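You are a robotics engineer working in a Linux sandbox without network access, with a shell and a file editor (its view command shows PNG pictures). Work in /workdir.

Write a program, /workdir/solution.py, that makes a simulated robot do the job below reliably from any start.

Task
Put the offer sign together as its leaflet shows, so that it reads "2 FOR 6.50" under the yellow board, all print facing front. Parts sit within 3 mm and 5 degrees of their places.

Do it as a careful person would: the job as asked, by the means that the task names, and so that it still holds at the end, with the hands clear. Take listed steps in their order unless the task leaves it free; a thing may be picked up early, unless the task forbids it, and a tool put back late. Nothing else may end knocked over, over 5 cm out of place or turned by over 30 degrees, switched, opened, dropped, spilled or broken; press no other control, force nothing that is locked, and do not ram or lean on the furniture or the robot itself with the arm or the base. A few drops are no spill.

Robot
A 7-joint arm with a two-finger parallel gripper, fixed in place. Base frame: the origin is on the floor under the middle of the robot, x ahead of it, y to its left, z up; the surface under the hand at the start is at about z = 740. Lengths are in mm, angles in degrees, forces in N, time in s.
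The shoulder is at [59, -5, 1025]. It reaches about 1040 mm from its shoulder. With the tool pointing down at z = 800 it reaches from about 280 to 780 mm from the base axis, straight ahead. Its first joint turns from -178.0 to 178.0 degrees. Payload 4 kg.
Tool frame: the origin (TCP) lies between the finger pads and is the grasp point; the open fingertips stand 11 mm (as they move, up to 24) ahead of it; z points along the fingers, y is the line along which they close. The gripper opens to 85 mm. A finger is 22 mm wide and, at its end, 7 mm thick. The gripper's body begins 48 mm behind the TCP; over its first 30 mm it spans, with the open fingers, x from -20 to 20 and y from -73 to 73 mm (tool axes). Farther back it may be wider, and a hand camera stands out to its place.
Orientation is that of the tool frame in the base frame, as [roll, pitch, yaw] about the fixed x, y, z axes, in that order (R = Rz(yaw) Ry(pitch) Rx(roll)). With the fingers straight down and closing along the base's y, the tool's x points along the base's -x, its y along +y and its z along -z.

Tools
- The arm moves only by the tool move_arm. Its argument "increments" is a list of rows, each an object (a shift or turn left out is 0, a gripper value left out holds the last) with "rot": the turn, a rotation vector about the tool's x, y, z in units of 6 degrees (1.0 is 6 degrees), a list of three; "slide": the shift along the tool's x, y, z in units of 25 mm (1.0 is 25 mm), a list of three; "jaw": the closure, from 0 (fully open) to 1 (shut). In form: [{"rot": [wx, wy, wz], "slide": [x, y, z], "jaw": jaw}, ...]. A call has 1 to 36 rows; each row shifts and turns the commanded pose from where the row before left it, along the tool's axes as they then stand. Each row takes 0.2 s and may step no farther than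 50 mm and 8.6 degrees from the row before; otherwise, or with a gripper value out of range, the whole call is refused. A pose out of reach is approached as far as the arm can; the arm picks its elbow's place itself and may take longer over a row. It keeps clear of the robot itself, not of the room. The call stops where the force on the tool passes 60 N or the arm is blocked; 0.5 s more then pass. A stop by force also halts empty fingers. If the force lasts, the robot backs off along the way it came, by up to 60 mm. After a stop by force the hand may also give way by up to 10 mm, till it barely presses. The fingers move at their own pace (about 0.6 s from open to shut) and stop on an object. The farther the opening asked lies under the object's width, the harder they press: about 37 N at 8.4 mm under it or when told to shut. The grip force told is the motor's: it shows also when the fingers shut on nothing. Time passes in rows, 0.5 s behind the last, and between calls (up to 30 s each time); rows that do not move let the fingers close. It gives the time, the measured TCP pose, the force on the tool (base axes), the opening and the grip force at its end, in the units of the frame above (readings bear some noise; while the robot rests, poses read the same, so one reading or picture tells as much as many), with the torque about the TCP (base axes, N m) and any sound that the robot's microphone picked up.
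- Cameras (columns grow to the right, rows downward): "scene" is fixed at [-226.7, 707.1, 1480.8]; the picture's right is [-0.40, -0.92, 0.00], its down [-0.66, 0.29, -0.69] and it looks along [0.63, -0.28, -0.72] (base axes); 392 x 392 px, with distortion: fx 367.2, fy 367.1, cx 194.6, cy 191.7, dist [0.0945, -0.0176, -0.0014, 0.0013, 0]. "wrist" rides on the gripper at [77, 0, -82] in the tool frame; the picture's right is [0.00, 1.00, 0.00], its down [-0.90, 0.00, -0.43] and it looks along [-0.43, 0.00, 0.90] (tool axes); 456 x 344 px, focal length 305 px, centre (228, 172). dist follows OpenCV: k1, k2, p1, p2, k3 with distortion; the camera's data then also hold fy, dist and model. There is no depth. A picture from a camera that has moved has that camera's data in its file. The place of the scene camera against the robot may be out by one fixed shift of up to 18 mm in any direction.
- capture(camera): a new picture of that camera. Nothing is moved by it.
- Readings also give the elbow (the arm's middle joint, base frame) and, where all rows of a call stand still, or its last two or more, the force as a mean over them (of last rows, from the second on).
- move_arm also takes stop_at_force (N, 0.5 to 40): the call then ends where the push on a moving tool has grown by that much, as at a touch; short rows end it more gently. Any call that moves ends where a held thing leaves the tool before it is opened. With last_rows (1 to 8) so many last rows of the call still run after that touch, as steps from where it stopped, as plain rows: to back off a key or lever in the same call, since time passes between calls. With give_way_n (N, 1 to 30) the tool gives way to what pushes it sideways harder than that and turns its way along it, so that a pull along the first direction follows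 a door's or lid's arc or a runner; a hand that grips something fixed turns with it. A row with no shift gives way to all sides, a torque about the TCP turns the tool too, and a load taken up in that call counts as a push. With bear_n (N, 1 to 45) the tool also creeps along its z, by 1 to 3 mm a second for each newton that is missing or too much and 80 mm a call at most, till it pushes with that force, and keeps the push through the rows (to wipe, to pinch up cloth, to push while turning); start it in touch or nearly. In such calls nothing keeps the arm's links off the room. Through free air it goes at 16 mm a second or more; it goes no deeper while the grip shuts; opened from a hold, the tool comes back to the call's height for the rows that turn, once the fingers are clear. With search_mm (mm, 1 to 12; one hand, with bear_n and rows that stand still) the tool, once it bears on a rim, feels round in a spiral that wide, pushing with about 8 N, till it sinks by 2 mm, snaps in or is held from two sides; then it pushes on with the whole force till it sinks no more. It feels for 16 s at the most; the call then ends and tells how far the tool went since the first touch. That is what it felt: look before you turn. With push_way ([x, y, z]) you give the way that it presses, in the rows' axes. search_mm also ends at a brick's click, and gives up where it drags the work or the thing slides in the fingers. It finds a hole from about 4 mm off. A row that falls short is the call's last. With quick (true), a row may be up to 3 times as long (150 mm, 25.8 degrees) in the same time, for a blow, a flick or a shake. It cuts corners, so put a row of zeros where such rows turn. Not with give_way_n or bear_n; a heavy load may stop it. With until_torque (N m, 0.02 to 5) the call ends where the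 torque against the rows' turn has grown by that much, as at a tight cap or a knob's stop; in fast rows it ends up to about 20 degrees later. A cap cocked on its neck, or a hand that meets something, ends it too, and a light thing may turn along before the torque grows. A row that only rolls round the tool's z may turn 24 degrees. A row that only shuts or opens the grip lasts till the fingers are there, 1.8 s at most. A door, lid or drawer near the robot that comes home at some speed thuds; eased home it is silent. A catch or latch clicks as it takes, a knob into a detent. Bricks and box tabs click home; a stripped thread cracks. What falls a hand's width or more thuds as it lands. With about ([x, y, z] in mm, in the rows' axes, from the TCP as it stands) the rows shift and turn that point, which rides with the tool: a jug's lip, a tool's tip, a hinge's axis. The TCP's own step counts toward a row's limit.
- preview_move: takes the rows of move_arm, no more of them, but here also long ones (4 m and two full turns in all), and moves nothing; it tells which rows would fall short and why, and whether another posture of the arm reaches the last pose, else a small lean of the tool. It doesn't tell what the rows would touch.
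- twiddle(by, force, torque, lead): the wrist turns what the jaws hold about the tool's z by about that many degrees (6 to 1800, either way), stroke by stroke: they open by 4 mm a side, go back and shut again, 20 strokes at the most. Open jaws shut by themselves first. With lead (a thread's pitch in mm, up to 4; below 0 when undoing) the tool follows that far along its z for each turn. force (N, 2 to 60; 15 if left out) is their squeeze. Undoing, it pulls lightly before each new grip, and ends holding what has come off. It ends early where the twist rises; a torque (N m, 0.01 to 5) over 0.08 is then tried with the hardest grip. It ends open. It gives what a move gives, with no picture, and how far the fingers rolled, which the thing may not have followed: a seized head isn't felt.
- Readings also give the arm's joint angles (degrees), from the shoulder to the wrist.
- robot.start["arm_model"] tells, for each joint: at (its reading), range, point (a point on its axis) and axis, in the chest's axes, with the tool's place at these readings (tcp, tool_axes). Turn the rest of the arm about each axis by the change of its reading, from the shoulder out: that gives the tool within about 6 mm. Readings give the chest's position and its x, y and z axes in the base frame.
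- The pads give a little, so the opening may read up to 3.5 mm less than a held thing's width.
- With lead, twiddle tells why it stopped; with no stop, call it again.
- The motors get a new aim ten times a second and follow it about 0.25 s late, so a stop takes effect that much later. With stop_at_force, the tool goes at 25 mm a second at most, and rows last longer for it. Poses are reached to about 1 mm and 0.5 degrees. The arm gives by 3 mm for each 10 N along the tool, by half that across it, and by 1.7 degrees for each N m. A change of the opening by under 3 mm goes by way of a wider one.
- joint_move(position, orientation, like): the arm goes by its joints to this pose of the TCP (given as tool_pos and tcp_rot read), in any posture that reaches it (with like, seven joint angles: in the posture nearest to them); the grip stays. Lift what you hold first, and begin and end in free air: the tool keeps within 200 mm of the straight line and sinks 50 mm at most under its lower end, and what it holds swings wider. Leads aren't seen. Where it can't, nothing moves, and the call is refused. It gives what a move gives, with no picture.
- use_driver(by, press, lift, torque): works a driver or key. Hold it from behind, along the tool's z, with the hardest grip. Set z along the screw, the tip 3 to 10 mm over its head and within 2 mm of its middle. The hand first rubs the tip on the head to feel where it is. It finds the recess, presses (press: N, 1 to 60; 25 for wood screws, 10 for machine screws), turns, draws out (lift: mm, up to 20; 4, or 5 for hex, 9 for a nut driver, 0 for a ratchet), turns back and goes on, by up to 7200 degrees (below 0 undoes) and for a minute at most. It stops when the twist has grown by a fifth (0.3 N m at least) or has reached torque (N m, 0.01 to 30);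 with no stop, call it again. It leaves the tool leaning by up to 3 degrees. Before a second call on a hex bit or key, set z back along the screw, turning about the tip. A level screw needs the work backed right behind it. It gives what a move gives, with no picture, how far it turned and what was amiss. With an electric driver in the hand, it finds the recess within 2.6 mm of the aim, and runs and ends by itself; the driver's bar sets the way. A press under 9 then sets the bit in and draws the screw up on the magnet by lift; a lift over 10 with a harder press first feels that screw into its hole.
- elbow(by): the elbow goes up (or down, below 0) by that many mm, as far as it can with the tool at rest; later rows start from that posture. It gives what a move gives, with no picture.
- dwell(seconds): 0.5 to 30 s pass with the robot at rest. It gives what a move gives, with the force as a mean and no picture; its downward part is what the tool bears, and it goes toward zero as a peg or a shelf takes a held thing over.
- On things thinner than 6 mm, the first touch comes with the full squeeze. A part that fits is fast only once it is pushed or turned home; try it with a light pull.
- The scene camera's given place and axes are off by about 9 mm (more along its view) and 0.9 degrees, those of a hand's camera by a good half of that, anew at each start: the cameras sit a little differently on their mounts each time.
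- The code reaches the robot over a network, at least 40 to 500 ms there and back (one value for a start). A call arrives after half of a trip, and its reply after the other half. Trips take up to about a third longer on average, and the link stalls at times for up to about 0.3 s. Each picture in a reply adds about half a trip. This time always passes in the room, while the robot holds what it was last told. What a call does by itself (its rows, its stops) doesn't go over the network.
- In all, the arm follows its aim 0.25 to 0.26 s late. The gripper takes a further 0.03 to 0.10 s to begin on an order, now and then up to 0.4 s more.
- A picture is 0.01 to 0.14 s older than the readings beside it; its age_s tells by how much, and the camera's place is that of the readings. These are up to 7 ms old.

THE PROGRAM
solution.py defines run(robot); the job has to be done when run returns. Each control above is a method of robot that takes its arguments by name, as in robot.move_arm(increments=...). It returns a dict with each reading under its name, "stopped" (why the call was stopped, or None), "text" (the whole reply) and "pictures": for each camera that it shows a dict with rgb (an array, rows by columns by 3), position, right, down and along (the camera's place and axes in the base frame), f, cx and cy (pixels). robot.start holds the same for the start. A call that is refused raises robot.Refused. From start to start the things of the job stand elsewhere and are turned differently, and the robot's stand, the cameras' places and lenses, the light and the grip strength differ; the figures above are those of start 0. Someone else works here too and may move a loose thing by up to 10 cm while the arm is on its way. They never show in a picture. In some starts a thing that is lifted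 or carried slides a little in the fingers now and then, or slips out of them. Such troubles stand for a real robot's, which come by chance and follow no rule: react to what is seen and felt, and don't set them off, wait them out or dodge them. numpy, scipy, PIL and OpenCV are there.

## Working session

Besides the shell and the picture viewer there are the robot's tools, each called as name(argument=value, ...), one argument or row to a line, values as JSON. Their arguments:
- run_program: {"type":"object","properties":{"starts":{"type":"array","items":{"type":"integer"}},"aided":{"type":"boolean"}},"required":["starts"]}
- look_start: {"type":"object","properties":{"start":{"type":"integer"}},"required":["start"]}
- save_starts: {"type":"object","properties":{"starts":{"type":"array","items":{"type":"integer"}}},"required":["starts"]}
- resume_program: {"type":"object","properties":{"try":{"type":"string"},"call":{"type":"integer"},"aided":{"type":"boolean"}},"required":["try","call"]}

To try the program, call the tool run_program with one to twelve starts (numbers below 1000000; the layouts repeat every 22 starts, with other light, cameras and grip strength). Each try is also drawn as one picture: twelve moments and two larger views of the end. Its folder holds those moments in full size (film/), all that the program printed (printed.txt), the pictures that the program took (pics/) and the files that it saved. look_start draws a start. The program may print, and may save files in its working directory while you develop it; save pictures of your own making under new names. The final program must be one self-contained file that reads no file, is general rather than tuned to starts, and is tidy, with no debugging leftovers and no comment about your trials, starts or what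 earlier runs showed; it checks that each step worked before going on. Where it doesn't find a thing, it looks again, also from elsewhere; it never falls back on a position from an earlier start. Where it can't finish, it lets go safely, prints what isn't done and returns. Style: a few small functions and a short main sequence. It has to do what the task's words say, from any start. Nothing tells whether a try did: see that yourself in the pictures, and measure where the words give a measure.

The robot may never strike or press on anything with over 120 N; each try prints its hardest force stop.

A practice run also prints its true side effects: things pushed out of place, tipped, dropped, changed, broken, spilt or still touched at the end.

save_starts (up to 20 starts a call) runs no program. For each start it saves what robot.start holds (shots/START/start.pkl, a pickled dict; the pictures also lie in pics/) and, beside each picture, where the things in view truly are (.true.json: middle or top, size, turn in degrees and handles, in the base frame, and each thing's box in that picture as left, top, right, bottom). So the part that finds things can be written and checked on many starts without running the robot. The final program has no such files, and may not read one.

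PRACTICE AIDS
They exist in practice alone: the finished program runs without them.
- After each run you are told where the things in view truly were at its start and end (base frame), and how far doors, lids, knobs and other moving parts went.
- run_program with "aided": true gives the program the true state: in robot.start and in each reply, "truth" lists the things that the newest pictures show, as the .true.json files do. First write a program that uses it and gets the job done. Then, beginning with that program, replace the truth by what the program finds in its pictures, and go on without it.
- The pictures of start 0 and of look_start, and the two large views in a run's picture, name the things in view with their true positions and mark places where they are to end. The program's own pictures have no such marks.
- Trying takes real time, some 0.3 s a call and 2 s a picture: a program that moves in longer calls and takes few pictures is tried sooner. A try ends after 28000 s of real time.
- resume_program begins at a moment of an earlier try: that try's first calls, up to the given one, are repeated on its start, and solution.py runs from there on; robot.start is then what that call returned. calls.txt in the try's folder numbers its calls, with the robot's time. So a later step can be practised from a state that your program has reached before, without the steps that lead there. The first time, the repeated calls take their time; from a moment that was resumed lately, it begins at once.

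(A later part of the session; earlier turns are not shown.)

run_program(
  starts=[615,616,617,618,619,620,621,622,623,624,625,626],
)

```text
start 615: the program ran to its end; ended at 1427 s after 487 calls; force stops 0; side effects: none; picture: runs/050_start615/film.png
truly, at the start (base frame, mm): sign foot middle [336.0, 561.0, 771.0], turned -42.0 degrees; figure two block middle [272.0, 402.0, 765.0], turned -123.0 degrees; word block middle [60.0, 603.0, 765.0], turned -102.0 degrees; figure six block middle [241.0, 482.0, 765.0], turned 123.0 degrees; figure five block middle [239.0, 765.0, 765.0], turned 132.0 degrees; figure zero block middle [95.0, 678.0, 765.0], turned -180.0 degrees; end piece middle [150.0, 598.0, 765.0], turned 115.0 degrees; grooved post middle [487.0, 426.0, 798.0], turned -128.0 degrees; grooved post middle [528.0, 394.0, 798.0], turned -128.0 degrees; offer board middle [410.0, 643.0, 785.0], turned -48.0 degrees; figure eight block middle [158.0, 500.0, 765.0], turned -50.0 degrees; figure three block middle [483.0, 352.0, 765.0], turned -40.0 degrees; post holder middle [507.0, 410.0, 755.0], turned -38.0 degrees; card holder middle [409.0, 642.0, 751.0], turned -48.0 degrees
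truly, at the end (base frame, mm): sign foot middle [336.0, 561.0, 771.0], turned -42.0 degrees; figure two block middle [270.0, 621.0, 777.0], turned -42.0 degrees; word block middle [304.0, 590.0, 777.0], turned -42.0 degrees; figure six block middle [342.0, 555.0, 777.0], turned -42.0 degrees; figure five block middle [372.0, 529.0, 777.0], turned -42.0 degrees; figure zero block middle [397.0, 505.0, 777.0], turned -43.0 degrees; end piece middle [420.0, 484.0, 777.0], turned -42.0 degrees; grooved post middle [424.0, 480.0, 824.0], turned 138.0 degrees; grooved post middle [248.0, 642.0, 824.0], turned -43.0 degrees; offer board middle [384.0, 612.0, 762.0], turned -48.0 degrees; card holder middle [411.0, 644.0, 751.0], turned -49.0 degrees; figure eight block middle [158.0, 500.0, 765.0], turned -50.0 degrees
truly, parts that move: brown mailer left inner wall turns from 90 (shut) to 0 (open) degrees: 0 at the start, 0 to 0 on the way, 0 at the end; brown mailer left outer wall turns from 90 (shut) to 0 (open) degrees: -0 at the start, -0 to -0 on the way, -0 at the end; brown mailer left back ear turns from 90 (shut) to 0 (open) degrees: 0 at the start, 0 to 0 on the way, 0 at the end; brown mailer left lid wing turns from 90 (shut) to 0 (open) degrees: 0 at the start, 0 to 0 on the way, 0 at the end; brown mailer left wall top turns from 90 (shut) to 0 (open) degrees: 0 at the start, 0 to 0 on the way, 0 at the end; brown mailer left front ear turns from 90 (shut) to 0 (open) degrees: -0 at the start, -0 to -0 on the way, -0 at the end
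Setback: the arm stopped on its way (INJECTED the held thing left the tool).
Setback: the fingers cannot get at the board.
Setback: the fingers cannot get at the board.
Setback: the fingers cannot get at the board.
Setback: the fingers cannot get at the board.
Setback: the fingers cannot get at the board.
Not in place: ['board']. Reason: the fingers cannot get at the board.

start 616: the program ran to its end; ended at 1148 s after 395 calls; force stops 0; side effects: none; picture: runs/050_start616/film.png
truly, at the start (base frame, mm): sign foot middle [332.0, 477.0, 771.0], turned -47.0 degrees; figure two block middle [219.0, 327.0, 765.0], turned -30.0 degrees; word block middle [214.0, 633.0, 765.0], turned 27.0 degrees; figure six block middle [576.0, 226.0, 765.0], turned -29.0 degrees; figure five block middle [445.0, 593.0, 765.0], turned 152.0 degrees; figure zero block middle [317.0, 328.0, 765.0], turned -178.0 degrees; end piece middle [99.0, 563.0, 765.0], turned -49.0 degrees; grooved post middle [556.0, 492.0, 798.0], turned -136.0 degrees; grooved post middle [592.0, 454.0, 798.0], turned -136.0 degrees; offer board middle [432.0, 512.0, 785.0], turned -44.0 degrees; figure eight block middle [157.0, 430.0, 765.0], turned -50.0 degrees
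truly, at the end (base frame, mm): sign foot middle [332.0, 477.0, 771.0], turned -47.0 degrees; figure two block middle [272.0, 541.0, 777.0], turned -47.0 degrees; word block middle [304.0, 507.0, 777.0], turned -47.0 degrees; figure six block middle [339.0, 469.0, 777.0], turned -47.0 degrees; figure five block middle [366.0, 440.0, 777.0], turned -47.0 degrees; figure zero block middle [389.0, 415.0, 777.0], turned -47.0 degrees; end piece middle [410.0, 393.0, 777.0], turned -47.0 degrees; grooved post middle [251.0, 564.0, 824.0], turned -47.0 degrees; grooved post middle [413.0, 389.0, 824.0], turned 133.0 degrees; offer board middle [333.0, 477.0, 853.0], turned -47.0 degrees; card holder middle [433.0, 512.0, 751.0], turned -44.0 degrees; sign leaflet middle [530.0, 745.0, 873.0], turned -48.0 degrees; figure eight block middle [157.0, 430.0, 765.0], turned -50.0 degrees
truly, parts that move: brown mailer left inner wall turns from 90 (shut) to 0 (open) degrees: 0 at the start, 0 to 0 on the way, 0 at the end; brown mailer left wall top turns from 90 (shut) to 0 (open) degrees: 0 at the start, 0 to 0 on the way, 0 at the end; brown mailer left back ear turns from 90 (shut) to 0 (open) degrees: 0 at the start, 0 to 0 on the way, 0 at the end; brown mailer left outer wall turns from 90 (shut) to 0 (open) degrees: -0 at the start, -0 to -0 on the way, -0 at the end

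start 617: the program ran to its end; ended at 1273 s after 467 calls; force stops 0; side effects: none; picture: runs/050_start617/film.png
truly, at the start (base frame, mm): sign foot middle [279.0, 498.0, 771.0], turned -30.0 degrees; figure two block middle [456.0, 389.0, 765.0], turned 61.0 degrees; word block middle [248.0, 285.0, 765.0], turned 150.0 degrees; figure six block middle [604.0, 385.0, 765.0], turned 32.0 degrees; figure five block middle [219.0, 404.0, 765.0], turned -42.0 degrees; figure zero block middle [45.0, 484.0, 765.0], turned 92.0 degrees; end piece middle [37.0, 679.0, 765.0], turned -172.0 degrees; grooved post middle [497.0, 466.0, 798.0], turned -137.0 degrees; grooved post middle [532.0, 428.0, 798.0], turned -137.0 degrees; offer board middle [374.0, 630.0, 785.0], turned -41.0 degrees; figure eight block middle [122.0, 465.0, 765.0], turned -50.0 degrees
truly, at the end (base frame, mm): sign foot middle [279.0, 498.0, 771.0], turned -30.0 degrees; figure two block middle [203.0, 542.0, 777.0], turned -30.0 degrees; word block middle [243.0, 519.0, 777.0], turned -30.0 degrees; figure six block middle [287.0, 493.0, 777.0], turned -31.0 degrees; figure five block middle [321.0, 472.0, 777.0], turned -30.0 degrees; figure zero block middle [351.0, 455.0, 777.0], turned -31.0 degrees; end piece middle [378.0, 439.0, 777.0], turned -30.0 degrees; grooved post middle [382.0, 437.0, 824.0], turned 150.0 degrees; grooved post middle [176.0, 558.0, 824.0], turned -30.0 degrees; offer board middle [279.0, 497.0, 853.0], turned -30.0 degrees; card holder middle [375.0, 631.0, 751.0], turned -41.0 degrees; figure eight block middle [122.0, 465.0, 765.0], turned -50.0 degrees; sign leaflet middle [581.0, 696.0, 873.0], turned -40.0 degrees
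truly, parts that move: brown mailer left inner wall turns from 90 (shut) to 0 (open) degrees: 0 at the start, 0 to 0 on the way, 0 at the end; brown mailer left wall top turns from 90 (shut) to 0 (open) degrees: 0 at the start, 0 to 0 on the way, 0 at the end; brown mailer left back ear turns from 90 (shut) to 0 (open) degrees: 0 at the start, 0 to 0 on the way, 0 at the end; brown mailer left outer wall turns from 90 (shut) to 0 (open) degrees: -0 at the start, -0 to -0 on the way, -0 at the end
Setback: the arm stopped on its way (INJECTED the held thing left the tool).

start 618: the program ran to its end; ended at 1311 s after 492 calls; force stops 0; side effects: none; picture: runs/050_start618/film.png
truly, at the start (base frame, mm): sign foot middle [249.0, 487.0, 771.0], turned 119.0 degrees; figure two block middle [386.0, 269.0, 765.0], turned 19.0 degrees; word block middle [134.0, 645.0, 765.0], turned 171.0 degrees; figure six block middle [578.0, 360.0, 765.0], turned 79.0 degrees; figure five block middle [78.0, 585.0, 765.0], turned 94.0 degrees; figure zero block middle [-15.0, 565.0, 765.0], turned 130.0 degrees; end piece middle [153.0, 720.0, 765.0], turned -10.0 degrees; grooved post middle [478.0, 454.0, 798.0], turned -150.0 degrees; grooved post middle [504.0, 409.0, 798.0], turned -150.0 degrees; offer board middle [348.0, 610.0, 785.0], turned -39.0 degrees; figure eight block middle [122.0, 465.0, 765.0], turned -50.0 degrees; card holder middle [348.0, 610.0, 751.0], turned -39.0 degrees
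truly, at the end (base frame, mm): sign foot middle [249.0, 487.0, 771.0], turned 119.0 degrees; figure two block middle [292.0, 411.0, 777.0], turned 119.0 degrees; word block middle [270.0, 451.0, 777.0], turned 119.0 degrees; figure six block middle [245.0, 496.0, 777.0], turned 119.0 degrees; figure five block middle [226.0, 530.0, 777.0], turned 119.0 degrees; figure zero block middle [209.0, 560.0, 777.0], turned 119.0 degrees; end piece middle [194.0, 587.0, 777.0], turned 119.0 degrees; grooved post middle [307.0, 383.0, 824.0], turned 119.0 degrees; grooved post middle [192.0, 591.0, 824.0], turned -61.0 degrees; offer board middle [379.0, 629.0, 762.0], turned -45.0 degrees; card holder middle [348.0, 610.0, 751.0], turned -39.0 degrees; sign leaflet middle [512.0, 680.0, 873.0], turned -46.0 degrees; figure eight block middle [122.0, 465.0, 765.0], turned -50.0 degrees
truly, parts that move: brown mailer left inner wall turns from 90 (shut) to 0 (open) degrees: 0 at the start, 0 to 0 on the way, 0 at the end; brown mailer left wall top turns from 90 (shut) to 0 (open) degrees: 0 at the start, 0 to 0 on the way, 0 at the end; brown mailer left back ear turns from 90 (shut) to 0 (open) degrees: 0 at the start, 0 to 0 on the way, 0 at the end
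Setback: the arm stopped on its way (INJECTED the held thing left the tool).
Setback: no stand is in sight.
Setback: no stand is in sight.
Setback: the fingers cannot get at the board.
Setback: no stand is in sight.
Setback: the fingers cannot get at the board.
Not in place: ['board']. Reason: the fingers cannot get at the board.

start 619: the program ran to its end; ended at 1713 s after 621 calls; force stops 0; side effects: sign eight tipped; sign eight was pushed out of place; picture: runs/050_start619/film.png
truly, at the start (base frame, mm): sign foot middle [425.0, 430.0, 771.0], turned -47.0 degrees; figure two block middle [192.0, 613.0, 765.0], turned -27.0 degrees; word block middle [275.0, 682.0, 765.0], turned -108.0 degrees; figure six block middle [463.0, 262.0, 765.0], turned -119.0 degrees; figure five block middle [276.0, 552.0, 765.0], turned -135.0 degrees; figure zero block middle [202.0, 534.0, 765.0], turned 67.0 degrees; end piece middle [393.0, 654.0, 765.0], turned -136.0 degrees; grooved post middle [649.0, 400.0, 798.0], turned -133.0 degrees; grooved post middle [687.0, 364.0, 798.0], turned -133.0 degrees; offer board middle [491.0, 530.0, 785.0], turned -66.0 degrees; figure eight block middle [264.0, 465.0, 765.0], turned -50.0 degrees
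truly, at the end (base frame, mm): sign foot middle [425.0, 431.0, 771.0], turned -47.0 degrees; figure two block middle [365.0, 496.0, 777.0], turned -47.0 degrees; word block middle [396.0, 462.0, 777.0], turned -47.0 degrees; figure six block middle [431.0, 424.0, 777.0], turned -47.0 degrees; figure five block middle [458.0, 395.0, 777.0], turned -47.0 degrees; figure zero block middle [482.0, 370.0, 777.0], turned -47.0 degrees; end piece middle [503.0, 347.0, 777.0], turned -47.0 degrees; grooved post middle [344.0, 519.0, 825.0], turned -47.0 degrees; grooved post middle [507.0, 343.0, 825.0], turned 133.0 degrees; offer board middle [428.0, 428.0, 877.0], turned -47.0 degrees; figure eight block middle [229.0, 435.0, 751.0], turned -51.0 degrees; figure three block middle [589.0, 316.0, 765.0], turned -40.0 degrees; card holder middle [491.0, 530.0, 751.0], turned -66.0 degrees
truly, parts that move: brown mailer left inner wall turns from 90 (shut) to 0 (open) degrees: 0 at the start, 0 to 0 on the way, 0 at the end; brown mailer left wall top turns from 90 (shut) to 0 (open) degrees: 0 at the start, 0 to 0 on the way, 0 at the end; brown mailer left outer wall turns from 90 (shut) to 0 (open) degrees: -0 at the start, -0 to -0 on the way, -0 at the end; brown mailer left front ear turns from 90 (shut) to 0 (open) degrees: -0 at the start, -0 to -0 on the way, -0 at the end; brown mailer left back ear turns from 90 (shut) to 0 (open) degrees: 0 at the start, 0 to 0 on the way, 0 at the end; brown mailer left lid wing turns from 90 (shut) to 0 (open) degrees: 0 at the start, 0 to 0 on the way, 0 at the end
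Setback: the arm stopped on its way (INJECTED the held thing left the tool).
Setback: the arm stopped on its way (stopped in row 3: the held thing left the tool; the commanded pose is now the measured one).
Setback: the board does not stay in its place.
EXC RuntimeError('too many calls')

start 620: the program ran to its end; ended at 1070 s after 400 calls; force stops 0; side effects: none; picture: runs/050_start620/film.png
truly, at the start (base frame, mm): sign foot middle [310.0, 491.0, 771.0], turned -59.0 degrees; figure two block middle [252.0, 347.0, 765.0], turned -96.0 degrees; word block middle [209.0, 424.0, 765.0], turned -125.0 degrees; figure six block middle [625.0, 497.0, 765.0], turned -46.0 degrees; figure five block middle [132.0, 615.0, 765.0], turned 126.0 degrees; figure zero block middle [197.0, 806.0, 765.0], turned 159.0 degrees; end piece middle [178.0, 704.0, 765.0], turned 109.0 degrees; grooved post middle [533.0, 401.0, 798.0], turned -104.0 degrees; grooved post middle [583.0, 389.0, 798.0], turned -104.0 degrees; offer board middle [404.0, 600.0, 785.0], turned -54.0 degrees; figure three block middle [483.0, 352.0, 765.0], turned -40.0 degrees; pen carton middle [559.0, 170.0, 749.0], turned 44.0 degrees; post holder middle [558.0, 395.0, 755.0], turned -14.0 degrees; index tab carton middle [672.0, 276.0, 749.0], turned 49.0 degrees; brown mailer left inner wall middle [654.0, 118.0, 741.0], turned to 0.0 degrees (shut 90.0, open 0.0); brown mailer left wall top middle [677.0, 94.0, 741.0], turned to 0.0 degrees (shut 90.0, open 0.0)
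truly, at the end (base frame, mm): sign foot middle [310.0, 491.0, 771.0], turned -59.0 degrees; figure two block middle [264.0, 566.0, 777.0], turned -59.0 degrees; word block middle [288.0, 526.0, 777.0], turned -59.0 degrees; figure six block middle [315.0, 482.0, 777.0], turned -58.0 degrees; figure five block middle [336.0, 448.0, 777.0], turned -58.0 degrees; figure zero block middle [354.0, 419.0, 777.0], turned -58.0 degrees; end piece middle [370.0, 393.0, 777.0], turned -58.0 degrees; grooved post middle [373.0, 389.0, 824.0], turned 121.0 degrees; grooved post middle [248.0, 592.0, 824.0], turned -59.0 degrees; offer board middle [310.0, 491.0, 853.0], turned -59.0 degrees; card holder middle [405.0, 601.0, 751.0], turned -54.0 degrees; figure eight block middle [158.0, 500.0, 765.0], turned -50.0 degrees
truly, parts that move: brown mailer left inner wall turns from 90 (shut) to 0 (open) degrees: 0 at the start, 0 to 0 on the way, 0 at the end; brown mailer left wall top turns from 90 (shut) to 0 (open) degrees: 0 at the start, 0 to 0 on the way, 0 at the end; brown mailer left front ear turns from 90 (shut) to 0 (open) degrees: -0 at the start, -0 to -0 on the way, -0 at the end; brown mailer left outer wall turns from 90 (shut) to 0 (open) degrees: -0 at the start, -0 to -0 on the way, -0 at the end; brown mailer front wall turns from 90 (shut) to 0 (open) degrees: 0 at the start, 0 to 0 on the way, 0 at the end; brown mailer left back ear turns from 90 (shut) to 0 (open) degrees: 0 at the start, 0 to 0 on the way, 0 at the end

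start 621: the program ran to its end; ended at 846 s after 343 calls; force stops 0; side effects: none; picture: runs/050_start621/film.png
truly, at the start (base frame, mm): sign foot middle [234.0, 532.0, 771.0], turned -29.0 degrees; figure two block middle [402.0, 420.0, 765.0], turned -77.0 degrees; word block middle [518.0, 294.0, 765.0], turned -131.0 degrees; figure six block middle [479.0, 204.0, 765.0], turned 119.0 degrees; figure five block middle [246.0, 355.0, 765.0], turned 58.0 degrees; figure zero block middle [239.0, 727.0, 765.0], turned -150.0 degrees; end piece middle [180.0, 433.0, 765.0], turned -81.0 degrees; grooved post middle [496.0, 458.0, 798.0], turned -117.0 degrees; grooved post middle [543.0, 435.0, 798.0], turned -117.0 degrees; offer board middle [375.0, 572.0, 785.0], turned -41.0 degrees; figure eight block middle [122.0, 465.0, 765.0], turned -50.0 degrees; card holder middle [375.0, 572.0, 751.0], turned -41.0 degrees; figure three block middle [447.0, 316.0, 765.0], turned -40.0 degrees; post holder middle [519.0, 447.0, 755.0], turned -27.0 degrees
truly, at the end (base frame, mm): sign foot middle [234.0, 532.0, 771.0], turned -29.0 degrees; figure two block middle [157.0, 574.0, 777.0], turned -29.0 degrees; word block middle [198.0, 552.0, 777.0], turned -29.0 degrees; figure six block middle [243.0, 527.0, 777.0], turned -29.0 degrees; figure five block middle [278.0, 508.0, 777.0], turned -29.0 degrees; figure zero block middle [308.0, 492.0, 777.0], turned -29.0 degrees; end piece middle [335.0, 477.0, 777.0], turned -29.0 degrees; grooved post middle [340.0, 474.0, 825.0], turned 151.0 degrees; grooved post middle [129.0, 589.0, 824.0], turned -29.0 degrees; offer board middle [237.0, 531.0, 853.0], turned -29.0 degrees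; card holder middle [374.0, 571.0, 751.0], turned -41.0 degrees; figure eight block middle [122.0, 465.0, 765.0], turned -50.0 degrees; sign leaflet middle [481.0, 764.0, 873.0], turned -33.0 degrees
truly, parts that move: brown mailer left inner wall turns from 90 (shut) to 0 (open) degrees: 0 at the start, 0 to 0 on the way, 0 at the end; brown mailer left wall top turns from 90 (shut) to 0 (open) degrees: 0 at the start, 0 to 0 on the way, 0 at the end

start 622: the program ran to its end; ended at 1324 s after 518 calls; force stops 0; side effects: none; picture: runs/050_start622/film.png
truly, at the start (base frame, mm): sign foot middle [309.0, 444.0, 771.0], turned 139.0 degrees; figure two block middle [374.0, 194.0, 765.0], turned 136.0 degrees; word block middle [299.0, 262.0, 765.0], turned 174.0 degrees; figure six block middle [501.0, 399.0, 765.0], turned 117.0 degrees; figure five block middle [169.0, 568.0, 765.0], turned -79.0 degrees; figure zero block middle [239.0, 788.0, 765.0], turned 67.0 degrees; end piece middle [216.0, 696.0, 765.0], turned 70.0 degrees; grooved post middle [583.0, 375.0, 798.0], turned -167.0 degrees; grooved post middle [595.0, 325.0, 798.0], turned -167.0 degrees; offer board middle [436.0, 579.0, 785.0], turned -30.0 degrees; figure eight block middle [158.0, 430.0, 765.0], turned -50.0 degrees; figure three block middle [483.0, 281.0, 765.0], turned -40.0 degrees; card holder middle [435.0, 578.0, 751.0], turned -30.0 degrees; post holder middle [589.0, 350.0, 755.0], turned -77.0 degrees
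truly, at the end (base frame, mm): sign foot middle [309.0, 444.0, 771.0], turned 140.0 degrees; figure two block middle [376.0, 386.0, 777.0], turned 140.0 degrees; word block middle [341.0, 416.0, 777.0], turned 140.0 degrees; figure six block middle [302.0, 449.0, 777.0], turned 139.0 degrees; figure five block middle [272.0, 475.0, 777.0], turned 139.0 degrees; figure zero block middle [246.0, 498.0, 777.0], turned 139.0 degrees; end piece middle [223.0, 518.0, 777.0], turned 139.0 degrees; grooved post middle [219.0, 521.0, 824.0], turned -41.0 degrees; grooved post middle [400.0, 367.0, 824.0], turned 139.0 degrees; offer board middle [310.0, 444.0, 853.0], turned 139.0 degrees; card holder middle [436.0, 582.0, 751.0], turned -29.0 degrees; sign leaflet middle [531.0, 736.0, 873.0], turned -41.0 degrees; figure eight block middle [158.0, 430.0, 765.0], turned -50.0 degrees
truly, parts that move: brown mailer left front ear turns from 90 (shut) to 0 (open) degrees: -0 at the start, -0 to -0 on the way, -0 at the end; brown mailer front wall turns from 90 (shut) to 0 (open) degrees: 0 at the start, 0 to 0 on the way, 0 at the end; brown mailer left outer wall turns from 90 (shut) to 0 (open) degrees: -0 at the start, -0 to -0 on the way, -0 at the end; brown mailer left wall top turns from 90 (shut) to 0 (open) degrees: 0 at the start, 0 to 0 on the way, 0 at the end; brown mailer left inner wall turns from 90 (shut) to 0 (open) degrees: 0 at the start, 0 to 0 on the way, 0 at the end; brown mailer left back ear turns from 90 (shut) to 0 (open) degrees: 0 at the start, 0 to 0 on the way, 0 at the end
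Setback: the arm stopped on its way (stopped in row 9: the held thing left the tool; the commanded pose is now the measured one).
Setback: the arm stopped on its way (stopped in row 9: the held thing left the tool; the commanded pose is now the measured one).
Setback: the arm stopped on its way (INJECTED the held thing left the tool).

start 623: the program ran to its end; ended at 871 s after 337 calls; force stops 0; side effects: none; picture: runs/050_start623/film.png
truly, at the start (base frame, mm): sign foot middle [337.0, 470.0, 771.0], turned -45.0 degrees; figure two block middle [343.0, 343.0, 765.0], turned 41.0 degrees; word block middle [79.0, 645.0, 765.0], turned 110.0 degrees; figure six block middle [634.0, 288.0, 765.0], turned 111.0 degrees; figure five block middle [221.0, 477.0, 765.0], turned 136.0 degrees; figure zero block middle [310.0, 701.0, 765.0], turned 86.0 degrees; end piece middle [117.0, 534.0, 765.0], turned -130.0 degrees; grooved post middle [554.0, 503.0, 798.0], turned -143.0 degrees; grooved post middle [585.0, 462.0, 798.0], turned -143.0 degrees; offer board middle [374.0, 553.0, 785.0], turned -44.0 degrees; figure eight block middle [157.0, 430.0, 765.0], turned -50.0 degrees
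truly, at the end (base frame, mm): sign foot middle [337.0, 470.0, 771.0], turned -45.0 degrees; figure two block middle [274.0, 532.0, 777.0], turned -44.0 degrees; word block middle [307.0, 499.0, 777.0], turned -44.0 degrees; figure six block middle [344.0, 463.0, 777.0], turned -45.0 degrees; figure five block middle [372.0, 435.0, 777.0], turned -45.0 degrees; figure zero block middle [397.0, 411.0, 777.0], turned -44.0 degrees; end piece middle [419.0, 389.0, 777.0], turned -45.0 degrees; grooved post middle [423.0, 386.0, 824.0], turned 135.0 degrees; grooved post middle [252.0, 553.0, 824.0], turned -45.0 degrees; offer board middle [337.0, 471.0, 853.0], turned -44.0 degrees; card holder middle [374.0, 553.0, 751.0], turned -44.0 degrees; post holder middle [570.0, 483.0, 755.0], turned -53.0 degrees; sign leaflet middle [657.0, 636.0, 873.0], turned -49.0 degrees; figure eight block middle [157.0, 430.0, 765.0], turned -50.0 degrees
truly, parts that move: brown mailer left inner wall turns from 90 (shut) to 0 (open) degrees: 0 at the start, 0 to 0 on the way, 0 at the end; brown mailer left wall top turns from 90 (shut) to 0 (open) degrees: 0 at the start, 0 to 0 on the way, 0 at the end; brown mailer left outer wall turns from 90 (shut) to 0 (open) degrees: -0 at the start, -0 to -0 on the way, -0 at the end; brown mailer left back ear turns from 90 (shut) to 0 (open) degrees: 0 at the start, 0 to 0 on the way, 0 at the end

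start 624: the program ran to its end; ended at 851 s after 346 calls; force stops 0; side effects: none; picture: runs/050_start624/film.png
truly, at the start (base frame, mm): sign foot middle [329.0, 315.0, 771.0], turned 140.0 degrees; figure two block middle [523.0, 87.0, 765.0], turned -165.0 degrees; word block middle [195.0, 530.0, 765.0], turned -166.0 degrees; figure six block middle [205.0, 262.0, 765.0], turned 161.0 degrees; figure five block middle [368.0, 609.0, 765.0], turned -134.0 degrees; figure zero block middle [125.0, 476.0, 765.0], turned 34.0 degrees; end piece middle [397.0, 372.0, 765.0], turned -82.0 degrees; grooved post middle [563.0, 270.0, 798.0], turned -166.0 degrees; grooved post middle [575.0, 219.0, 798.0], turned -166.0 degrees; offer board middle [407.0, 478.0, 785.0], turned -45.0 degrees; figure eight block middle [157.0, 359.0, 765.0], turned -50.0 degrees; card holder middle [407.0, 477.0, 751.0], turned -45.0 degrees; figure three block middle [482.0, 210.0, 765.0], turned -40.0 degrees
truly, at the end (base frame, mm): sign foot middle [329.0, 315.0, 771.0], turned 140.0 degrees; figure two block middle [396.0, 259.0, 777.0], turned 139.0 degrees; word block middle [360.0, 289.0, 777.0], turned 140.0 degrees; figure six block middle [321.0, 322.0, 777.0], turned 140.0 degrees; figure five block middle [290.0, 347.0, 777.0], turned 140.0 degrees; figure zero block middle [264.0, 369.0, 777.0], turned 140.0 degrees; end piece middle [241.0, 389.0, 777.0], turned 140.0 degrees; grooved post middle [420.0, 238.0, 824.0], turned 140.0 degrees; grooved post middle [237.0, 392.0, 824.0], turned -40.0 degrees; offer board middle [328.0, 316.0, 853.0], turned 140.0 degrees; sign leaflet middle [586.0, 633.0, 873.0], turned -49.0 degrees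; card holder middle [407.0, 478.0, 751.0], turned -45.0 degrees
truly, parts that move: brown mailer left inner wall turns from 90 (shut) to 0 (open) degrees: 0 at the start, 0 to 0 on the way, 0 at the end; brown mailer left wall top turns from 90 (shut) to 0 (open) degrees: 0 at the start, 0 to 0 on the way, 0 at the end; brown mailer left back ear turns from 90 (shut) to 0 (open) degrees: 0 at the start, 0 to 0 on the way, 0 at the end; brown mailer left outer wall turns from 90 (shut) to 0 (open) degrees: -0 at the start, -0 to -0 on the way, -0 at the end

start 625: the program ran to its end; ended at 1181 s after 410 calls; force stops 0; side effects: none; picture: runs/050_start625/film.png
truly, at the start (base frame, mm): sign foot middle [394.0, 402.0, 771.0], turned -44.0 degrees; figure two block middle [363.0, 270.0, 765.0], turned 57.0 degrees; word block middle [489.0, 123.0, 765.0], turned 94.0 degrees; figure six block middle [667.0, 292.0, 765.0], turned -143.0 degrees; figure five block middle [108.0, 606.0, 765.0], turned 114.0 degrees; figure zero block middle [475.0, 540.0, 765.0], turned -42.0 degrees; end piece middle [259.0, 414.0, 765.0], turned -112.0 degrees; grooved post middle [607.0, 419.0, 798.0], turned -130.0 degrees; grooved post middle [647.0, 385.0, 798.0], turned -130.0 degrees; offer board middle [416.0, 511.0, 785.0], turned -41.0 degrees; figure eight block middle [193.0, 394.0, 765.0], turned -50.0 degrees; card holder middle [415.0, 510.0, 751.0], turned -41.0 degrees; figure three block middle [518.0, 246.0, 765.0], turned -40.0 degrees
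truly, at the end (base frame, mm): sign foot middle [394.0, 402.0, 771.0], turned -44.0 degrees; figure two block middle [330.0, 462.0, 777.0], turned -44.0 degrees; word block middle [364.0, 431.0, 777.0], turned -44.0 degrees; figure six block middle [401.0, 395.0, 777.0], turned -44.0 degrees; figure five block middle [429.0, 368.0, 777.0], turned -43.0 degrees; figure zero block middle [454.0, 345.0, 777.0], turned -43.0 degrees; end piece middle [477.0, 323.0, 777.0], turned -44.0 degrees; grooved post middle [308.0, 484.0, 824.0], turned -44.0 degrees; grooved post middle [480.0, 320.0, 824.0], turned 136.0 degrees; offer board middle [393.0, 403.0, 853.0], turned -44.0 degrees; card holder middle [415.0, 510.0, 751.0], turned -42.0 degrees; sign leaflet middle [670.0, 634.0, 873.0], turned -42.0 degrees; post holder middle [628.0, 403.0, 755.0], turned -41.0 degrees; figure three block middle [518.0, 246.0, 765.0], turned -40.0 degrees
truly, parts that move: brown mailer left inner wall turns from 90 (shut) to 0 (open) degrees: 0 at the start, 0 to 0 on the way, 0 at the end; brown mailer left wall top turns from 90 (shut) to 0 (open) degrees: 0 at the start, 0 to 0 on the way, 0 at the end; brown mailer left back ear turns from 90 (shut) to 0 (open) degrees: 0 at the start, 0 to 0 on the way, 0 at the end; brown mailer left outer wall turns from 90 (shut) to 0 (open) degrees: -0 at the start, -0 to -0 on the way, -0 at the end; brown mailer left lid wing turns from 90 (shut) to 0 (open) degrees: 0 at the start, 0 to 0 on the way, 0 at the end
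Setback: the arm stopped on its way (INJECTED the held thing left the tool).

start 626: the program ran to its end; ended at 2124 s after 688 calls; force stops 0; side effects: none; picture: runs/050_start626/film.png
truly, at the start (base frame, mm): sign foot middle [286.0, 481.0, 771.0], turned -43.0 degrees; figure two block middle [371.0, 244.0, 765.0], turned 164.0 degrees; word block middle [153.0, 662.0, 765.0], turned -130.0 degrees; figure six block middle [489.0, 232.0, 765.0], turned 79.0 degrees; figure five block middle [156.0, 396.0, 765.0], turned -39.0 degrees; figure zero block middle [281.0, 659.0, 765.0], turned -156.0 degrees; end piece middle [249.0, 777.0, 765.0], turned -176.0 degrees; grooved post middle [532.0, 515.0, 798.0], turned -153.0 degrees; grooved post middle [556.0, 469.0, 798.0], turned -153.0 degrees; offer board middle [376.0, 524.0, 785.0], turned -40.0 degrees; figure eight block middle [122.0, 465.0, 765.0], turned -50.0 degrees
truly, at the end (base frame, mm): sign foot middle [286.0, 481.0, 771.0], turned -43.0 degrees; figure two block middle [220.0, 540.0, 777.0], turned -42.0 degrees; word block middle [254.0, 509.0, 777.0], turned -42.0 degrees; figure six block middle [292.0, 475.0, 777.0], turned -42.0 degrees; figure five block middle [321.0, 449.0, 777.0], turned -42.0 degrees; figure zero block middle [346.0, 425.0, 777.0], turned -42.0 degrees; end piece middle [369.0, 404.0, 777.0], turned -42.0 degrees; grooved post middle [373.0, 401.0, 824.0], turned 138.0 degrees; grooved post middle [198.0, 561.0, 824.0], turned -43.0 degrees; offer board middle [321.0, 498.0, 771.0], turned -42.0 degrees; card holder middle [376.0, 524.0, 751.0], turned -41.0 degrees; figure three block middle [447.0, 316.0, 765.0], turned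 -40.0 degrees; post holder middle [545.0, 493.0, 755.0], turned -63.0 degrees; figure eight block middle [122.0, 465.0, 765.0], turned -50.0 degrees; sign leaflet middle [558.0, 722.0, 873.0], turned -43.0 degrees; index tab carton middle [636.0, 240.0, 749.0], turned 49.0 degrees
truly, parts that move: brown mailer left outer wall turns from 90 (shut) to 0 (open) degrees: -0 at the start, -0 to -0 on the way, -0 at the end; brown mailer left wall top turns from 90 (shut) to 0 (open) degrees: 0 at the start, 0 to 0 on the way, 0 at the end; brown mailer left inner wall turns from 90 (shut) to 0 (open) degrees: 0 at the start, 0 to 0 on the way, 0 at the end; brown mailer left back ear turns from 90 (shut) to 0 (open) degrees: 0 at the start, 0 to 0 on the way, 0 at the end; brown mailer left front ear turns from 90 (shut) to 0 (open) degrees: -0 at the start, -0 to -0 on the way, -0 at the end; brown mailer left lid wing turns from 90 (shut) to 0 (open) degrees: 0 at the start, 0 to 0 on the way, 0 at the end
Setback: the arm stopped on its way (stopped in row 1: the held thing left the tool; the commanded pose is now the measured one).
Setback: the arm stopped on its way (INJECTED the held thing left the tool).
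Setback: the board does not stay in its place.
Setback: the fingers cannot get at the board.
EXC RuntimeError('too many calls')
```

```bash
cd /workdir && for s in 616 617 620 621 622 623 624 625; do echo "== $s $(grep DROPS runs/050_start$s/log.txt)"; sed -n '/STEP board/,$p' runs/050_start$s/log.txt | grep "CHECK\|PUSH\|PICKED\|STRAIGHTEN True\|False {'step': 1.2, 'stop_at_force': 2.5" | sed 's/move False.*Tq/dab/; s/stopped.*//; s/skew.*//' | cut -c1-70 | tr -s ' ' | tr '\n' '|'; echo; done
```

```text
== 616 DROPS ['off-']
 PICKED board grasp [-0. -0. 71.8] [ 0. 180. 0.] | dab [-0.01, 0.0, -0.04] w 2.9 | dab [0.01, 0.0, 0.02] w 2.9 | dab [0.0, -0.01, 0.01] w 2.9 | CHECK board 0.78 [ 2.3 -0.8 24.7] [ 0.2 -19.9 0.1]| PICKED board grasp [ 2.8 -0. 71.6] [ -0. -171. -0.] | CHECK board 0.86 [ 2.9 -0.2 -4. ] [ 0.4 -3.1 0.2]| PICKED board grasp [-0. -0. 71.8] [ 0. 180. 0.] | CHECK board 0.88 [0.4 0.3 1.8] [ 0.2 -0. 0.1]|
== 617 DROPS ['board']
 PICKED board grasp [-0. -0. 71.8] [ 0. 180. 0.] | CHECK board absent| PUSH [386.1 530.8 764.5] [156.6 88.7 0. ] [-51.47 30.83 -0. ]| PICKED board grasp [-45. 12.4 39. ] [90. -0. 0.] | PICKED board grasp [-45. -0. 71.8] [ 0. 180. 0.] | CHECK board 0.80 [ 0.7 -0.2 0.1] [-0.4 -0. -0.1]|
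== 620 DROPS ['off-']
 PICKED board grasp [-0. -0. 71.8] [ 0. 180. 0.] | CHECK board 0.90 [3.3 0.1 0.1] [ 0.2 -1. -0.1]| PICKED board grasp [-0. -0. 71.8] [ 0. 180. 0.] | CHECK board 0.95 [ 3.2 0.8 -0.2] [ 0.8 -0.9 -0. ]| PICKED board grasp [-0. -0. 71.8] [ 0. 180. 0.] | CHECK board 0.94 [-0.2 0.8 0.7] [ 0.8 -0.2 0. ]|
== 621 DROPS ['off-']
 PICKED board grasp [-0. -0. 71.8] [ 0. 180. 0.] | CHECK board 0.83 [ 3.7 -0.2 0.7] [ 0.3 -0.7 -0.2]| PICKED board grasp [-0. -0. 71.8] [ 0. 180. 0.] | CHECK board 0.88 [2.8 0.5 0.5] [ 0.6 -0.3 -0. ]|
== 622 DROPS ['board']
 PICKED board grasp [-0. -0. 71.8] [ 0. 180. 0.] | CHECK board absent| PICKED board grasp [-2.8 -0. 71.6] [ 0. 171. 0.] | dab [-0.04, -0.05, 0.03] w 2.9 | dab [-0.01, -0.07, 0.03] w 2.9 | dab [0.01, -0.04, 0.03] w 2.9 | CHECK board 0.83 [-0.8 -0.2 1.5] [-0.2 -0.2 -0.1]|
== 623 DROPS ['off+']
 PICKED board grasp [-0. -0. 71.8] [ 0. 180. 0.] | dab [0.02, 0.01, -0.01] w 2.7 | dab [0.1, 0.09, -0.01] w 2.7 | CHECK board 0.86 [-0.2 0.5 1.1] [-0.1 -0.2 0.1]|
== 624 DROPS ['off-']
 PICKED board grasp [-0. -0. 71.8] [ 0. 180. 0.] | CHECK board 0.79 [-0.4 -0.5 0.8] [-0.3 -0.4 -0.3]| STRAIGHTEN True| CHECK board 0.80 [ 1.4 -0. 1.6] [-0.2 0.2 -0.1]|
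== 625 DROPS ['board']
 PICKED board grasp [-0. -0. 71.8] [ 0. 180. 0.] | CHECK board absent| PICKED board grasp [-0. 12.5 39. ] [ -0. 127.3 -127.3] | PICKED board grasp [ 0. 0. 71.8] [180. 0. 0.] | CHECK board 0.77 [-1.3 -0. 0.5] [-0.2 0.1 0.1]|
```

```bash
cd /workdir && for s in 619 626; do echo "== $s"; sed -n '/STEP board/,$p' runs/050_start$s/log.txt | grep "CHECK board 0\|PUSH\|PICKED\|FALLEN\|TROUBLE\|STRAIGHTEN True\|False {'step'" | sed 's/stopped.*//; s/skew.*//; s/.stop_at_force.://' | tr -s ' ' | cut -c1-150 | head -32; done
```

```text
== 619
 PICKED board grasp [-0. -0. 71.8] [ 0. 180. 0.] 
TROUBLE the arm 
 FALLEN board 0.77 pics [85, 86, 87, 88] [313.06 422.6 752.62] up [ 0. -0.95 0.3 ]
 PICKED board grasp [45. 4.1 40.3] [107.4 -6.1 -8.4] 
TROUBLE the arm 
 FALLEN board 0.83 pics [102, 103, 104, 105] [323.01 424.06 741.5 ] up [-0. 1. -0.]
 PUSH [409.8 317.4 764.5] [169.6 60.3 0. ] [-56.82 69.8 -0. ]
 move False {'step': 4, 3} err [ 0.6 65.9 0.6] [-0. 0.1 0.2] F [0.5, 0.1, 1.0] Tq [-0.01, -0.01, -0.01] w 0.3 
 FALLEN board 0.81 pics [107, 108, 109, 110] [315.41 433.92 741.5 ] up [-0. 1. 0.]
 PUSH [402.3 327.4 764.5] [169.6 60.4 0. ] [-56.88 69.74 0. ]
 move False {'step': 4, 3} err [-0.9 17.5 0.8] [ 0.1 -0. -0.2] F [0.0, -0.1, 0.1] Tq [0.01, 0.01, 0.03] w 0.2 
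 FALLEN board 0.82 pics [112, 113, 114, 115] [275.23 481.68 741.5 ] up [-0. -1. 0.]
 PICKED board grasp [-45. 12.5 39. ] [ -0. 127.3 -127.3] 
 move False {'step': 2, 3} err [ -0.1 -0.5 -23.5] [-0. 0. 0.] F [-0.7, 0.5, 0.6] Tq [-0.03, 0.07, 0.0] w 78.1 
 FALLEN board 0.83 pics [119, 120, 121, 122] [710.05 335.68 770.56] up [-0.17 0.96 -0.2 ]
 PICKED board grasp [-46.2 7.4 39. ] [89.8 7.1 7.1] 
 move False {'step': 2, 3} err [ 3.2 -0.5 -24.2] [0.2 0.2 0.2] F [0.2, 0.2, 1.7] Tq [-0.04, 0.06, 0.04] w 78.3 
 FALLEN board 0.87 pics [126, 127, 128, 129] [740.12 318.5 741.5 ] up [-0. -1. -0.]
 PICKED board grasp [-45. 14. 39.] [89.8 7.1 7.1] 
 move False {'step': 2, 3} err [ 0.8 -0. -3.8] [ 0. -0.1 -0.1] F [1.1, -0.5, 0.3] Tq [-0.04, 0.03, -0.01] w 77.8 
 FALLEN board 0.86 pics [133, 134, 135, 136] [689.25 379.91 772.42] up [-0. -1. -0.]
 PICKED board grasp [-45. 7.5 39. ] [ -0. 127.3 -127.3] 
 move False {'step': 2, 3} err [ 1.5 -0. -24.5] [-0.1 -0.3 -0.2] F [0.1, 0.5, -0.7] Tq [0.0, 0.0, -0.01] w 78.0 
 FALLEN board 0.88 pics [140, 141, 142, 143] [734.64 316.97 741.5 ] up [ 0. 1. -0.]
TROUBLE the board does not stay in its place call 529
 FALLEN board 0.82 pics [155, 156, 157, 158] [734.53 317.06 741.5 ] up [0. 1. 0.]
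 PICKED board grasp [-45. 12.5 39. ] [ -0. 127.3 -127.3] 
 move False {'step': 2, 3} err [ 0.1 0.9 -23.3] [0.2 0.3 0.1] F [0.1, -0.2, 0.2] Tq [0.01, 0.02, 0.0] w 78.1 
 FALLEN board 0.83 pics [162, 163, 164, 165] [684.23 356.37 777.69] up [ 0.15 0.99 -0.09]
 PICKED board grasp [-47.8 -0. 71.6] [ 0. 171. 0.] 
 move False {'step': 1.2, 8} err [ -2.4 0.5 -11. ] [-0. 0.2 -0.1] F [1.4, -1.6, 0.5] Tq [-0.18, -0.18, 0.0] w 2.6 
 move False {'step': 0.8, 12} err [ -2.2 -0.1 -10.9] [0.1 0. 0.5] F [2.3, -2.2, 2.3] Tq [-0.04, -0.04, 0.0] w 2.6 
== 626
 PICKED board grasp [-0. -0. 71.8] [ 0. 180. 0.] 
TROUBLE the arm 
 FALLEN board 0.76 pics [104, 105, 106, 107] [322.94 494.07 773.06] up [ 0. -0.59 -0.81]
 PUSH [427.6 404.8 786.2] [155.3 68.5 -27.4] [-66.47 60.67 -0. ]
 move False {'step': 4, 3} err [ 1.9 79. -0.1] [-0.1 -0.1 0.1] F [0.3, -0.9, 0.1] Tq [-0.02, -0.03, 0.02] w 0.0 
 FALLEN board 0.75 pics [109, 110, 111, 112] [320.8 496.75 773.6 ] up [ 0. -0.59 0.81]
 PUSH [426. 408. 786.4] [155.1 68.9 -27.4] [-66.78 60.34 0. ]
 move False {'step': 4, 3} err [-0.7 82.2 -1.1] [-0. -0.1 -0.1] F [1.1, 0.0, 0.0] Tq [0.0, 0.02, -0.01] w 0.0 
 FALLEN board 0.78 pics [114, 115, 116, 117] [320.7 496.99 773.62] up [-0. -0.59 0.81]
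 PUSH [426. 408.4 786.6] [155.1 69. -27.3] [-66.86 60.25 -0. ]
 move False {'step': 4, 3} err [ 0.7 82.6 0.3] [ 0. -0.2 0.1] F [1.2, 0.0, -0.6] Tq [0.04, -0.04, 0.01] w 0.1 
 FALLEN board 0.76 pics [119, 120, 121, 122] [320.78 497.07 773.51] up [-0. -0.59 0.81]
 PUSH [425.9 408.4 786.5] [155.1 68.9 -27.4] [-66.78 60.34 -0. ]
 move False {'step': 4, 3} err [ 0.7 82.4 1.1] [0. 0. 0.1] F [1.6, -0.7, 0.0] Tq [0.02, 0.01, -0.02] w 0.0 
 FALLEN board 0.78 pics [124, 125, 126, 127] [320.85 496.98 773.6 ] up [-0. 0.59 -0.81]
 PUSH [426. 408.2 786.5] [155.1 68.9 -27.4] [-66.74 60.37 -0. ]
 move False {'step': 4, 3} err [-0.6 82.7 -0.4] [ 0.1 0.2 -0.1] F [0.5, -0.1, -0.5] Tq [0.0, -0.01, -0.02] w 0.0 
 FALLEN board 0.79 pics [129, 130, 131, 132] [320.95 497.09 773.25] up [ 0. -0.6 -0.8]
 PUSH [426. 408.2 786.2] [155.2 68.8 -27.4] [-66.69 60.43 -0. ]
 move False {'step': 4, 3} err [ 1.4 82.3 -0.9] [-0.2 -0.1 0.3] F [0.7, -1.1, 0.3] Tq [0.01, -0.03, 0.01] w 0.0 
 FALLEN board 0.79 pics [134, 135, 136, 137] [321.08 497.02 773.3 ] up [ 0. -0.6 -0.8]
TROUBLE the board does not stay in its place call 525
 FALLEN board 0.77 pics [149, 150, 151, 152] [321.11 497.18 773.34] up [0. 0.61 0.79]
 PUSH [426.1 408.3 786.2] [155.2 68.8 -27.4] [-66.66 60.47 -0. ]
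 move False {'step': 4, 3} err [-0.1 82.5 0.1] [ 0.1 -0.1 -0.2] F [0.2, -0.9, 1.2] Tq [-0.01, -0.02, -0.02] w 0.0 
 FALLEN board 0.75 pics [154, 155, 156, 157] [321.05 497.08 773.25] up [-0. 0.61 0.79]
 PUSH [425.8 407.9 785.9] [155.3 68.6 -27.4] [-66.52 60.62 0. ]
 move False {'step': 4, 3} err [ 0.3 82.3 0.1] [-0.2 0.1 0.1] F [0.3, -0.6, -0.9] Tq [0.01, 0.02, -0.02] w 0.0 
 FALLEN board 0.77 pics [159, 160, 161, 162] [321.11 497.26 772.41] up [0. 0.61 0.79]
 PUSH [425.7 407.8 785.5] [155.4 68.4 -27.4] [-66.37 60.79 -0. ]
 move False {'step': 4, 3} err [ 0.6 82.4 -0.1] [-0.2 -0.1 0. ] F [0.0, -0.2, -0.3] Tq [0.02, -0.03, 0.0] w 0.3 
 FALLEN board 0.76 pics [164, 165, 166, 167] [321.09 497.39 772.82] up [-0. -0.61 -0.79]
```

```bash
cd /workdir && for s in 615 618; do echo "== $s"; sed -n '/STEP board/,$p' runs/050_start$s/log.txt | grep "FALLEN\|PATCHES\|SURVEY" | tr -s ' ' | cut -c1-150 | head -12; done; for s in 620 621; do sed -n '/STEP board/,$p' runs/050_start$s/log.txt | grep "'step': 1, " | cut -c1-170; done; sed -n '/STEP board/,$p' runs/050_start619/log.txt | tail -60 | grep "move" | grep -v "True {} " | cut -c1-170 | head -14;  sed -n '/STEP board/,$p' runs/050_start616/log.txt | grep "'step'" | cut -c1-150 | head -14; ls dev
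```

```text
== 615
SURVEY foot [350. 548.] -42 0.54; leaflet [526. 799.] -55 0.00; rack [507. 409.] -37 0.82; block44 [158. 500.] -51 0.82; block34 [482. 352.] -40 0.80
 PATCHES near [400. 631. 917.] [[385.0, 616.0, 743.0]]
 FALLEN board 0.83 pics [82, 83, 84, 85] [383.72 612.03 763.4 ] up [-0. -1. -0.09]
SURVEY foot [336. 561.] -43 0.79; leaflet [525. 799.] -55 0.00; rack [507. 409.] -37 0.82; block44 [157. 500.] -50 0.82; block34 [483. 352.] -40 0.80
 PATCHES near [400. 631. 917.] [[385.0, 616.0, 743.0]]
 FALLEN board 0.80 pics [98, 99, 100, 101] [383.46 612.19 763.45] up [-0. 1. 0.09]
SURVEY foot [336. 561.] -43 0.72; leaflet [525. 798.] -54 0.00; rack [507. 409.] -37 0.79; block44 [157. 500.] -50 0.82; block34 [483. 352.] -40 0.80
 PATCHES near [400. 631. 917.] [[385.0, 616.0, 743.0]]
 FALLEN board 0.86 pics [114, 115, 116, 117] [383.62 612.19 763.56] up [ 0. -1. 0.07]
SURVEY foot [336. 561.] -42 0.79; leaflet [527. 798.] -55 0.00; rack [507. 409.] -37 0.77; block44 [157. 500.] -50 0.82; block34 [483. 351.] -40 0.82
 PATCHES near [400. 631. 917.] [[385.0, 616.0, 743.0]]
 FALLEN board 0.86 pics [130, 131, 132, 133] [383.73 612.19 763.4 ] up [ 0. -1. 0.08]
== 618
SURVEY foot [249. 488.] 119 0.73; stand [411. 608.] 135 0.51; leaflet [513. 692.] -48 0.00; rack [490. 431.] -60 0.83; block34 [447. 316.] -41 0.80; b
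 PATCHES near [332. 582. 945.] [[377.0, 622.0, 783.0]]
 FALLEN board 0.74 pics [87, 88, 89, 90] [378.31 629.3 763.8 ] up [-0.02 -0.98 0.21]
SURVEY foot [249. 487.] 119 0.73; stand [411. 609.] 135 0.51; leaflet [513. 692.] -47 0.00; rack [490. 431.] 120 0.82; block34 [446. 316.] -40 0.79; b
 PATCHES near [332. 582. 945.] [[377.0, 622.0, 783.0]]
 FALLEN board 0.71 pics [102, 103, 104, 105] [378.54 629.31 763.69] up [0.02 0.98 0.21]
SURVEY foot [249. 487.] 119 0.72; stand [411. 608.] 135 0.51; leaflet [517. 689.] -48 0.00; rack [490. 431.] -60 0.82; block34 [446. 316.] -40 0.82; b
 PATCHES near [332. 582. 945.] [[377.0, 622.0, 783.0]]
 FALLEN board 0.75 pics [117, 118, 119, 120] [378.32 629.25 763.43] up [ 0.02 -0.98 -0.21]
SURVEY foot [248. 487.] 119 0.72; stand [411. 609.] 135 0.52; leaflet [518. 687.] -47 0.00; rack [490. 431.] -60 0.83; block44 [121. 465.] -50 0.82; b
 PATCHES near [332. 582. 945.] [[377.0, 622.0, 791.0]]
 FALLEN board 0.75 pics [133, 134, 135, 136] [378.18 629.51 763.79] up [0.02 0.98 0.22]
  move False {'step': 1, 'stop_at_force': 3} err [-3.   0.1 -0.6] [0. 0. 0.] F [0.4, -0.2, 0.1] Tq [-0.01, 0.03, 0.01] w 2.9 stopped in row 4: touch call 358
  move True {'step': 1, 'stop_at_force': 3} err [-2.5  0.5  0.1] [ 0.4  0.2 -0.5] F [-0.3, 0.1, -0.1] Tq [0.01, 0.01, 0.01] w 2.7  call 329
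  move True {'step': 4, 'stop_at_force': 10} err [ 0.1  0.4 -0.6] [-0.   0.1 -0.1] F [0.1, -0.5, 1.0] Tq [-0.2, -0.15, 0.02] w 2.6  call 612
  move False {'step': 1.2, 'stop_at_force': 8} err [ -2.4   0.5 -11. ] [-0.   0.2 -0.1] F [1.4, -1.6, 0.5] Tq [-0.18, -0.18, 0.0] w 2.6 stopped in row 9: touch call 613
  move False {'step': 0.8, 'stop_at_force': 12} err [ -2.2  -0.1 -10.9] [0.1 0.  0.5] F [2.3, -2.2, 2.3] Tq [-0.04, -0.04, 0.0] w 2.6 stopped in row 28: touch call 614
  move False {'step': 0.8, 'stop_at_force': 12} err [ -2.1   0.5 -11. ] [ 0.1  0.  -0.2] F [1.1, -1.7, 1.6] Tq [-0.12, -0.09, -0.02] w 2.6 stopped in row 34: touch call 6
    if not self.move(*goals, **options):
  File "solution.py", line 742, in move
    self.reply = self.robot.move_arm(increments=rows[first:first + 36], **options)
  move True {'step': 3, 'stop_at_force': 2.5} err [-0.1  0.2 -0.4] [0.  0.  0.1] F [0.0, -0.1, -0.2] Tq [0.0, 0.01, 0.01] w 2.9  call 305
  move False {'step': 1.2, 'stop_at_force': 2.5} err [ -0.4  -0.1 -13.1] [-0.1 -0.1  0.1] F [-0.2, 0.1, -0.3] Tq [-0.01, 0.0, -0.04] w 2.9 stopped in 
  move True {'step': 3, 'stop_at_force': 2.5} err [ 0.3  0.1 -0.2] [-0.2  0.   0.2] F [-0.2, -0.2, 0.0] Tq [0.0, 0.01, -0.02] w 2.9  call 311
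  move False {'step': 1.2, 'stop_at_force': 2.5} err [ -0.1   0.4 -10.2] [-0.1  0.1  0.2] F [-0.4, 0.7, -0.3] Tq [0.01, 0.0, 0.02] w 2.9 stopped in ro
  move True {'step': 3, 'stop_at_force': 2.5} err [ 0.2  0.5 -0.5] [-0.   0.1 -0.3] F [-0.1, -0.3, 0.4] Tq [0.02, -0.01, -0.03] w 2.9  call 317
  move False {'step': 1.2, 'stop_at_force': 2.5} err [ 0.5  0.4 -7. ] [ 0.1 -0.4  0.2] F [1.0, -0.2, 0.2] Tq [0.0, -0.01, 0.01] w 2.9 stopped in row 1
  move True {'step': 3, 'stop_at_force': 2.5} err [ 0.4 -0.  -0.8] [ 0.1  0.1 -0.2] F [-0.5, 0.4, -0.4] Tq [0.0, 0.01, -0.02] w 2.9  call 323
  move True {'step': 1.2, 'stop_at_force': 2.5} err [ 0.2 -0.1  0.1] [ 0.1 -0.3 -0.2] F [-0.1, 0.3, 2.0] Tq [-0.16, -0.14, 0.0] w 2.9  call 324
  move True {'step': 4, 'stop_at_force': 10} err [ 0.1 -0.3  0.6] [-0.1 -0.1  0.3] F [0.2, 0.8, 1.6] Tq [-0.14, -0.1, 0.02] w 2.9  call 325
  move True {'step': 4, 'stop_at_force': 10} err [-0.3  0.4 -0.2] [-0.1 -0.2  0.3] F [-0.4, 0.2, 1.8] Tq [-0.16, -0.19, -0.02] w 2.9  call 326
  move True {'step': 4, 'stop_at_force': 10} err [-0.1  0.5 -5.3] [-0.3  0.3 -0.1] F [0.1, 0.3, 9.9] Tq [-0.08, -0.1, 0.02] w 2.9  call 327
  move False {'step': 4, 'stop_at_force': 10} err [ -0.    1.6 -12.8] [-0.3  0.4 -0.3] F [-0.1, -0.6, 0.6] Tq [-0.02, 0.04, 0.01] w 2.9 stopped in row
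  move False {'step': 1.2, 'stop_at_force': 8} err [  0.    2.4 -27.9] [-0.4  0.4 -0.4] F [-0.7, -0.5, 0.1] Tq [-0.05, 0.02, 0.06] w 3.3 stopped in ro
  move False {'step': 0.8, 'stop_at_force': 12} err [  0.7   0.2 -27.8] [-0.1  0.2  0.1] F [-0.3, -0.4, -0.2] Tq [-0.02, 0.01, 0.03] w 2.8 stopped in 
ba.py
base.py
brief.sh
c1.py
c10.py
c11.py
c12.py
c13.py
c14.py
c15.py
c16.py
c17.py
c18.py
c2.py
c3.py
c4.py
c5.py
c6.py
c7.py
c8.py
c9.py
chk.py
dabs.py
dbg.py
drops.py
ed.py
geo.py
geo2.py
kin.py
lib.py
masks.py
measure.py
pecks.py
peek.py
plan.py
r334.py
r615.py
raw.py
real.py
res505.py
res608.py
sh.py
sheet.py
show.py
slides.py
surveys.py
t1.py
t10.py
t11.py
t12.py
t13.py
t14.py
t2.py
t3.py
t4.py
t5.py
t6.py
t7.py
t8.py
t9.py
tint.py
vis0.py
vs.py
x1.py
```

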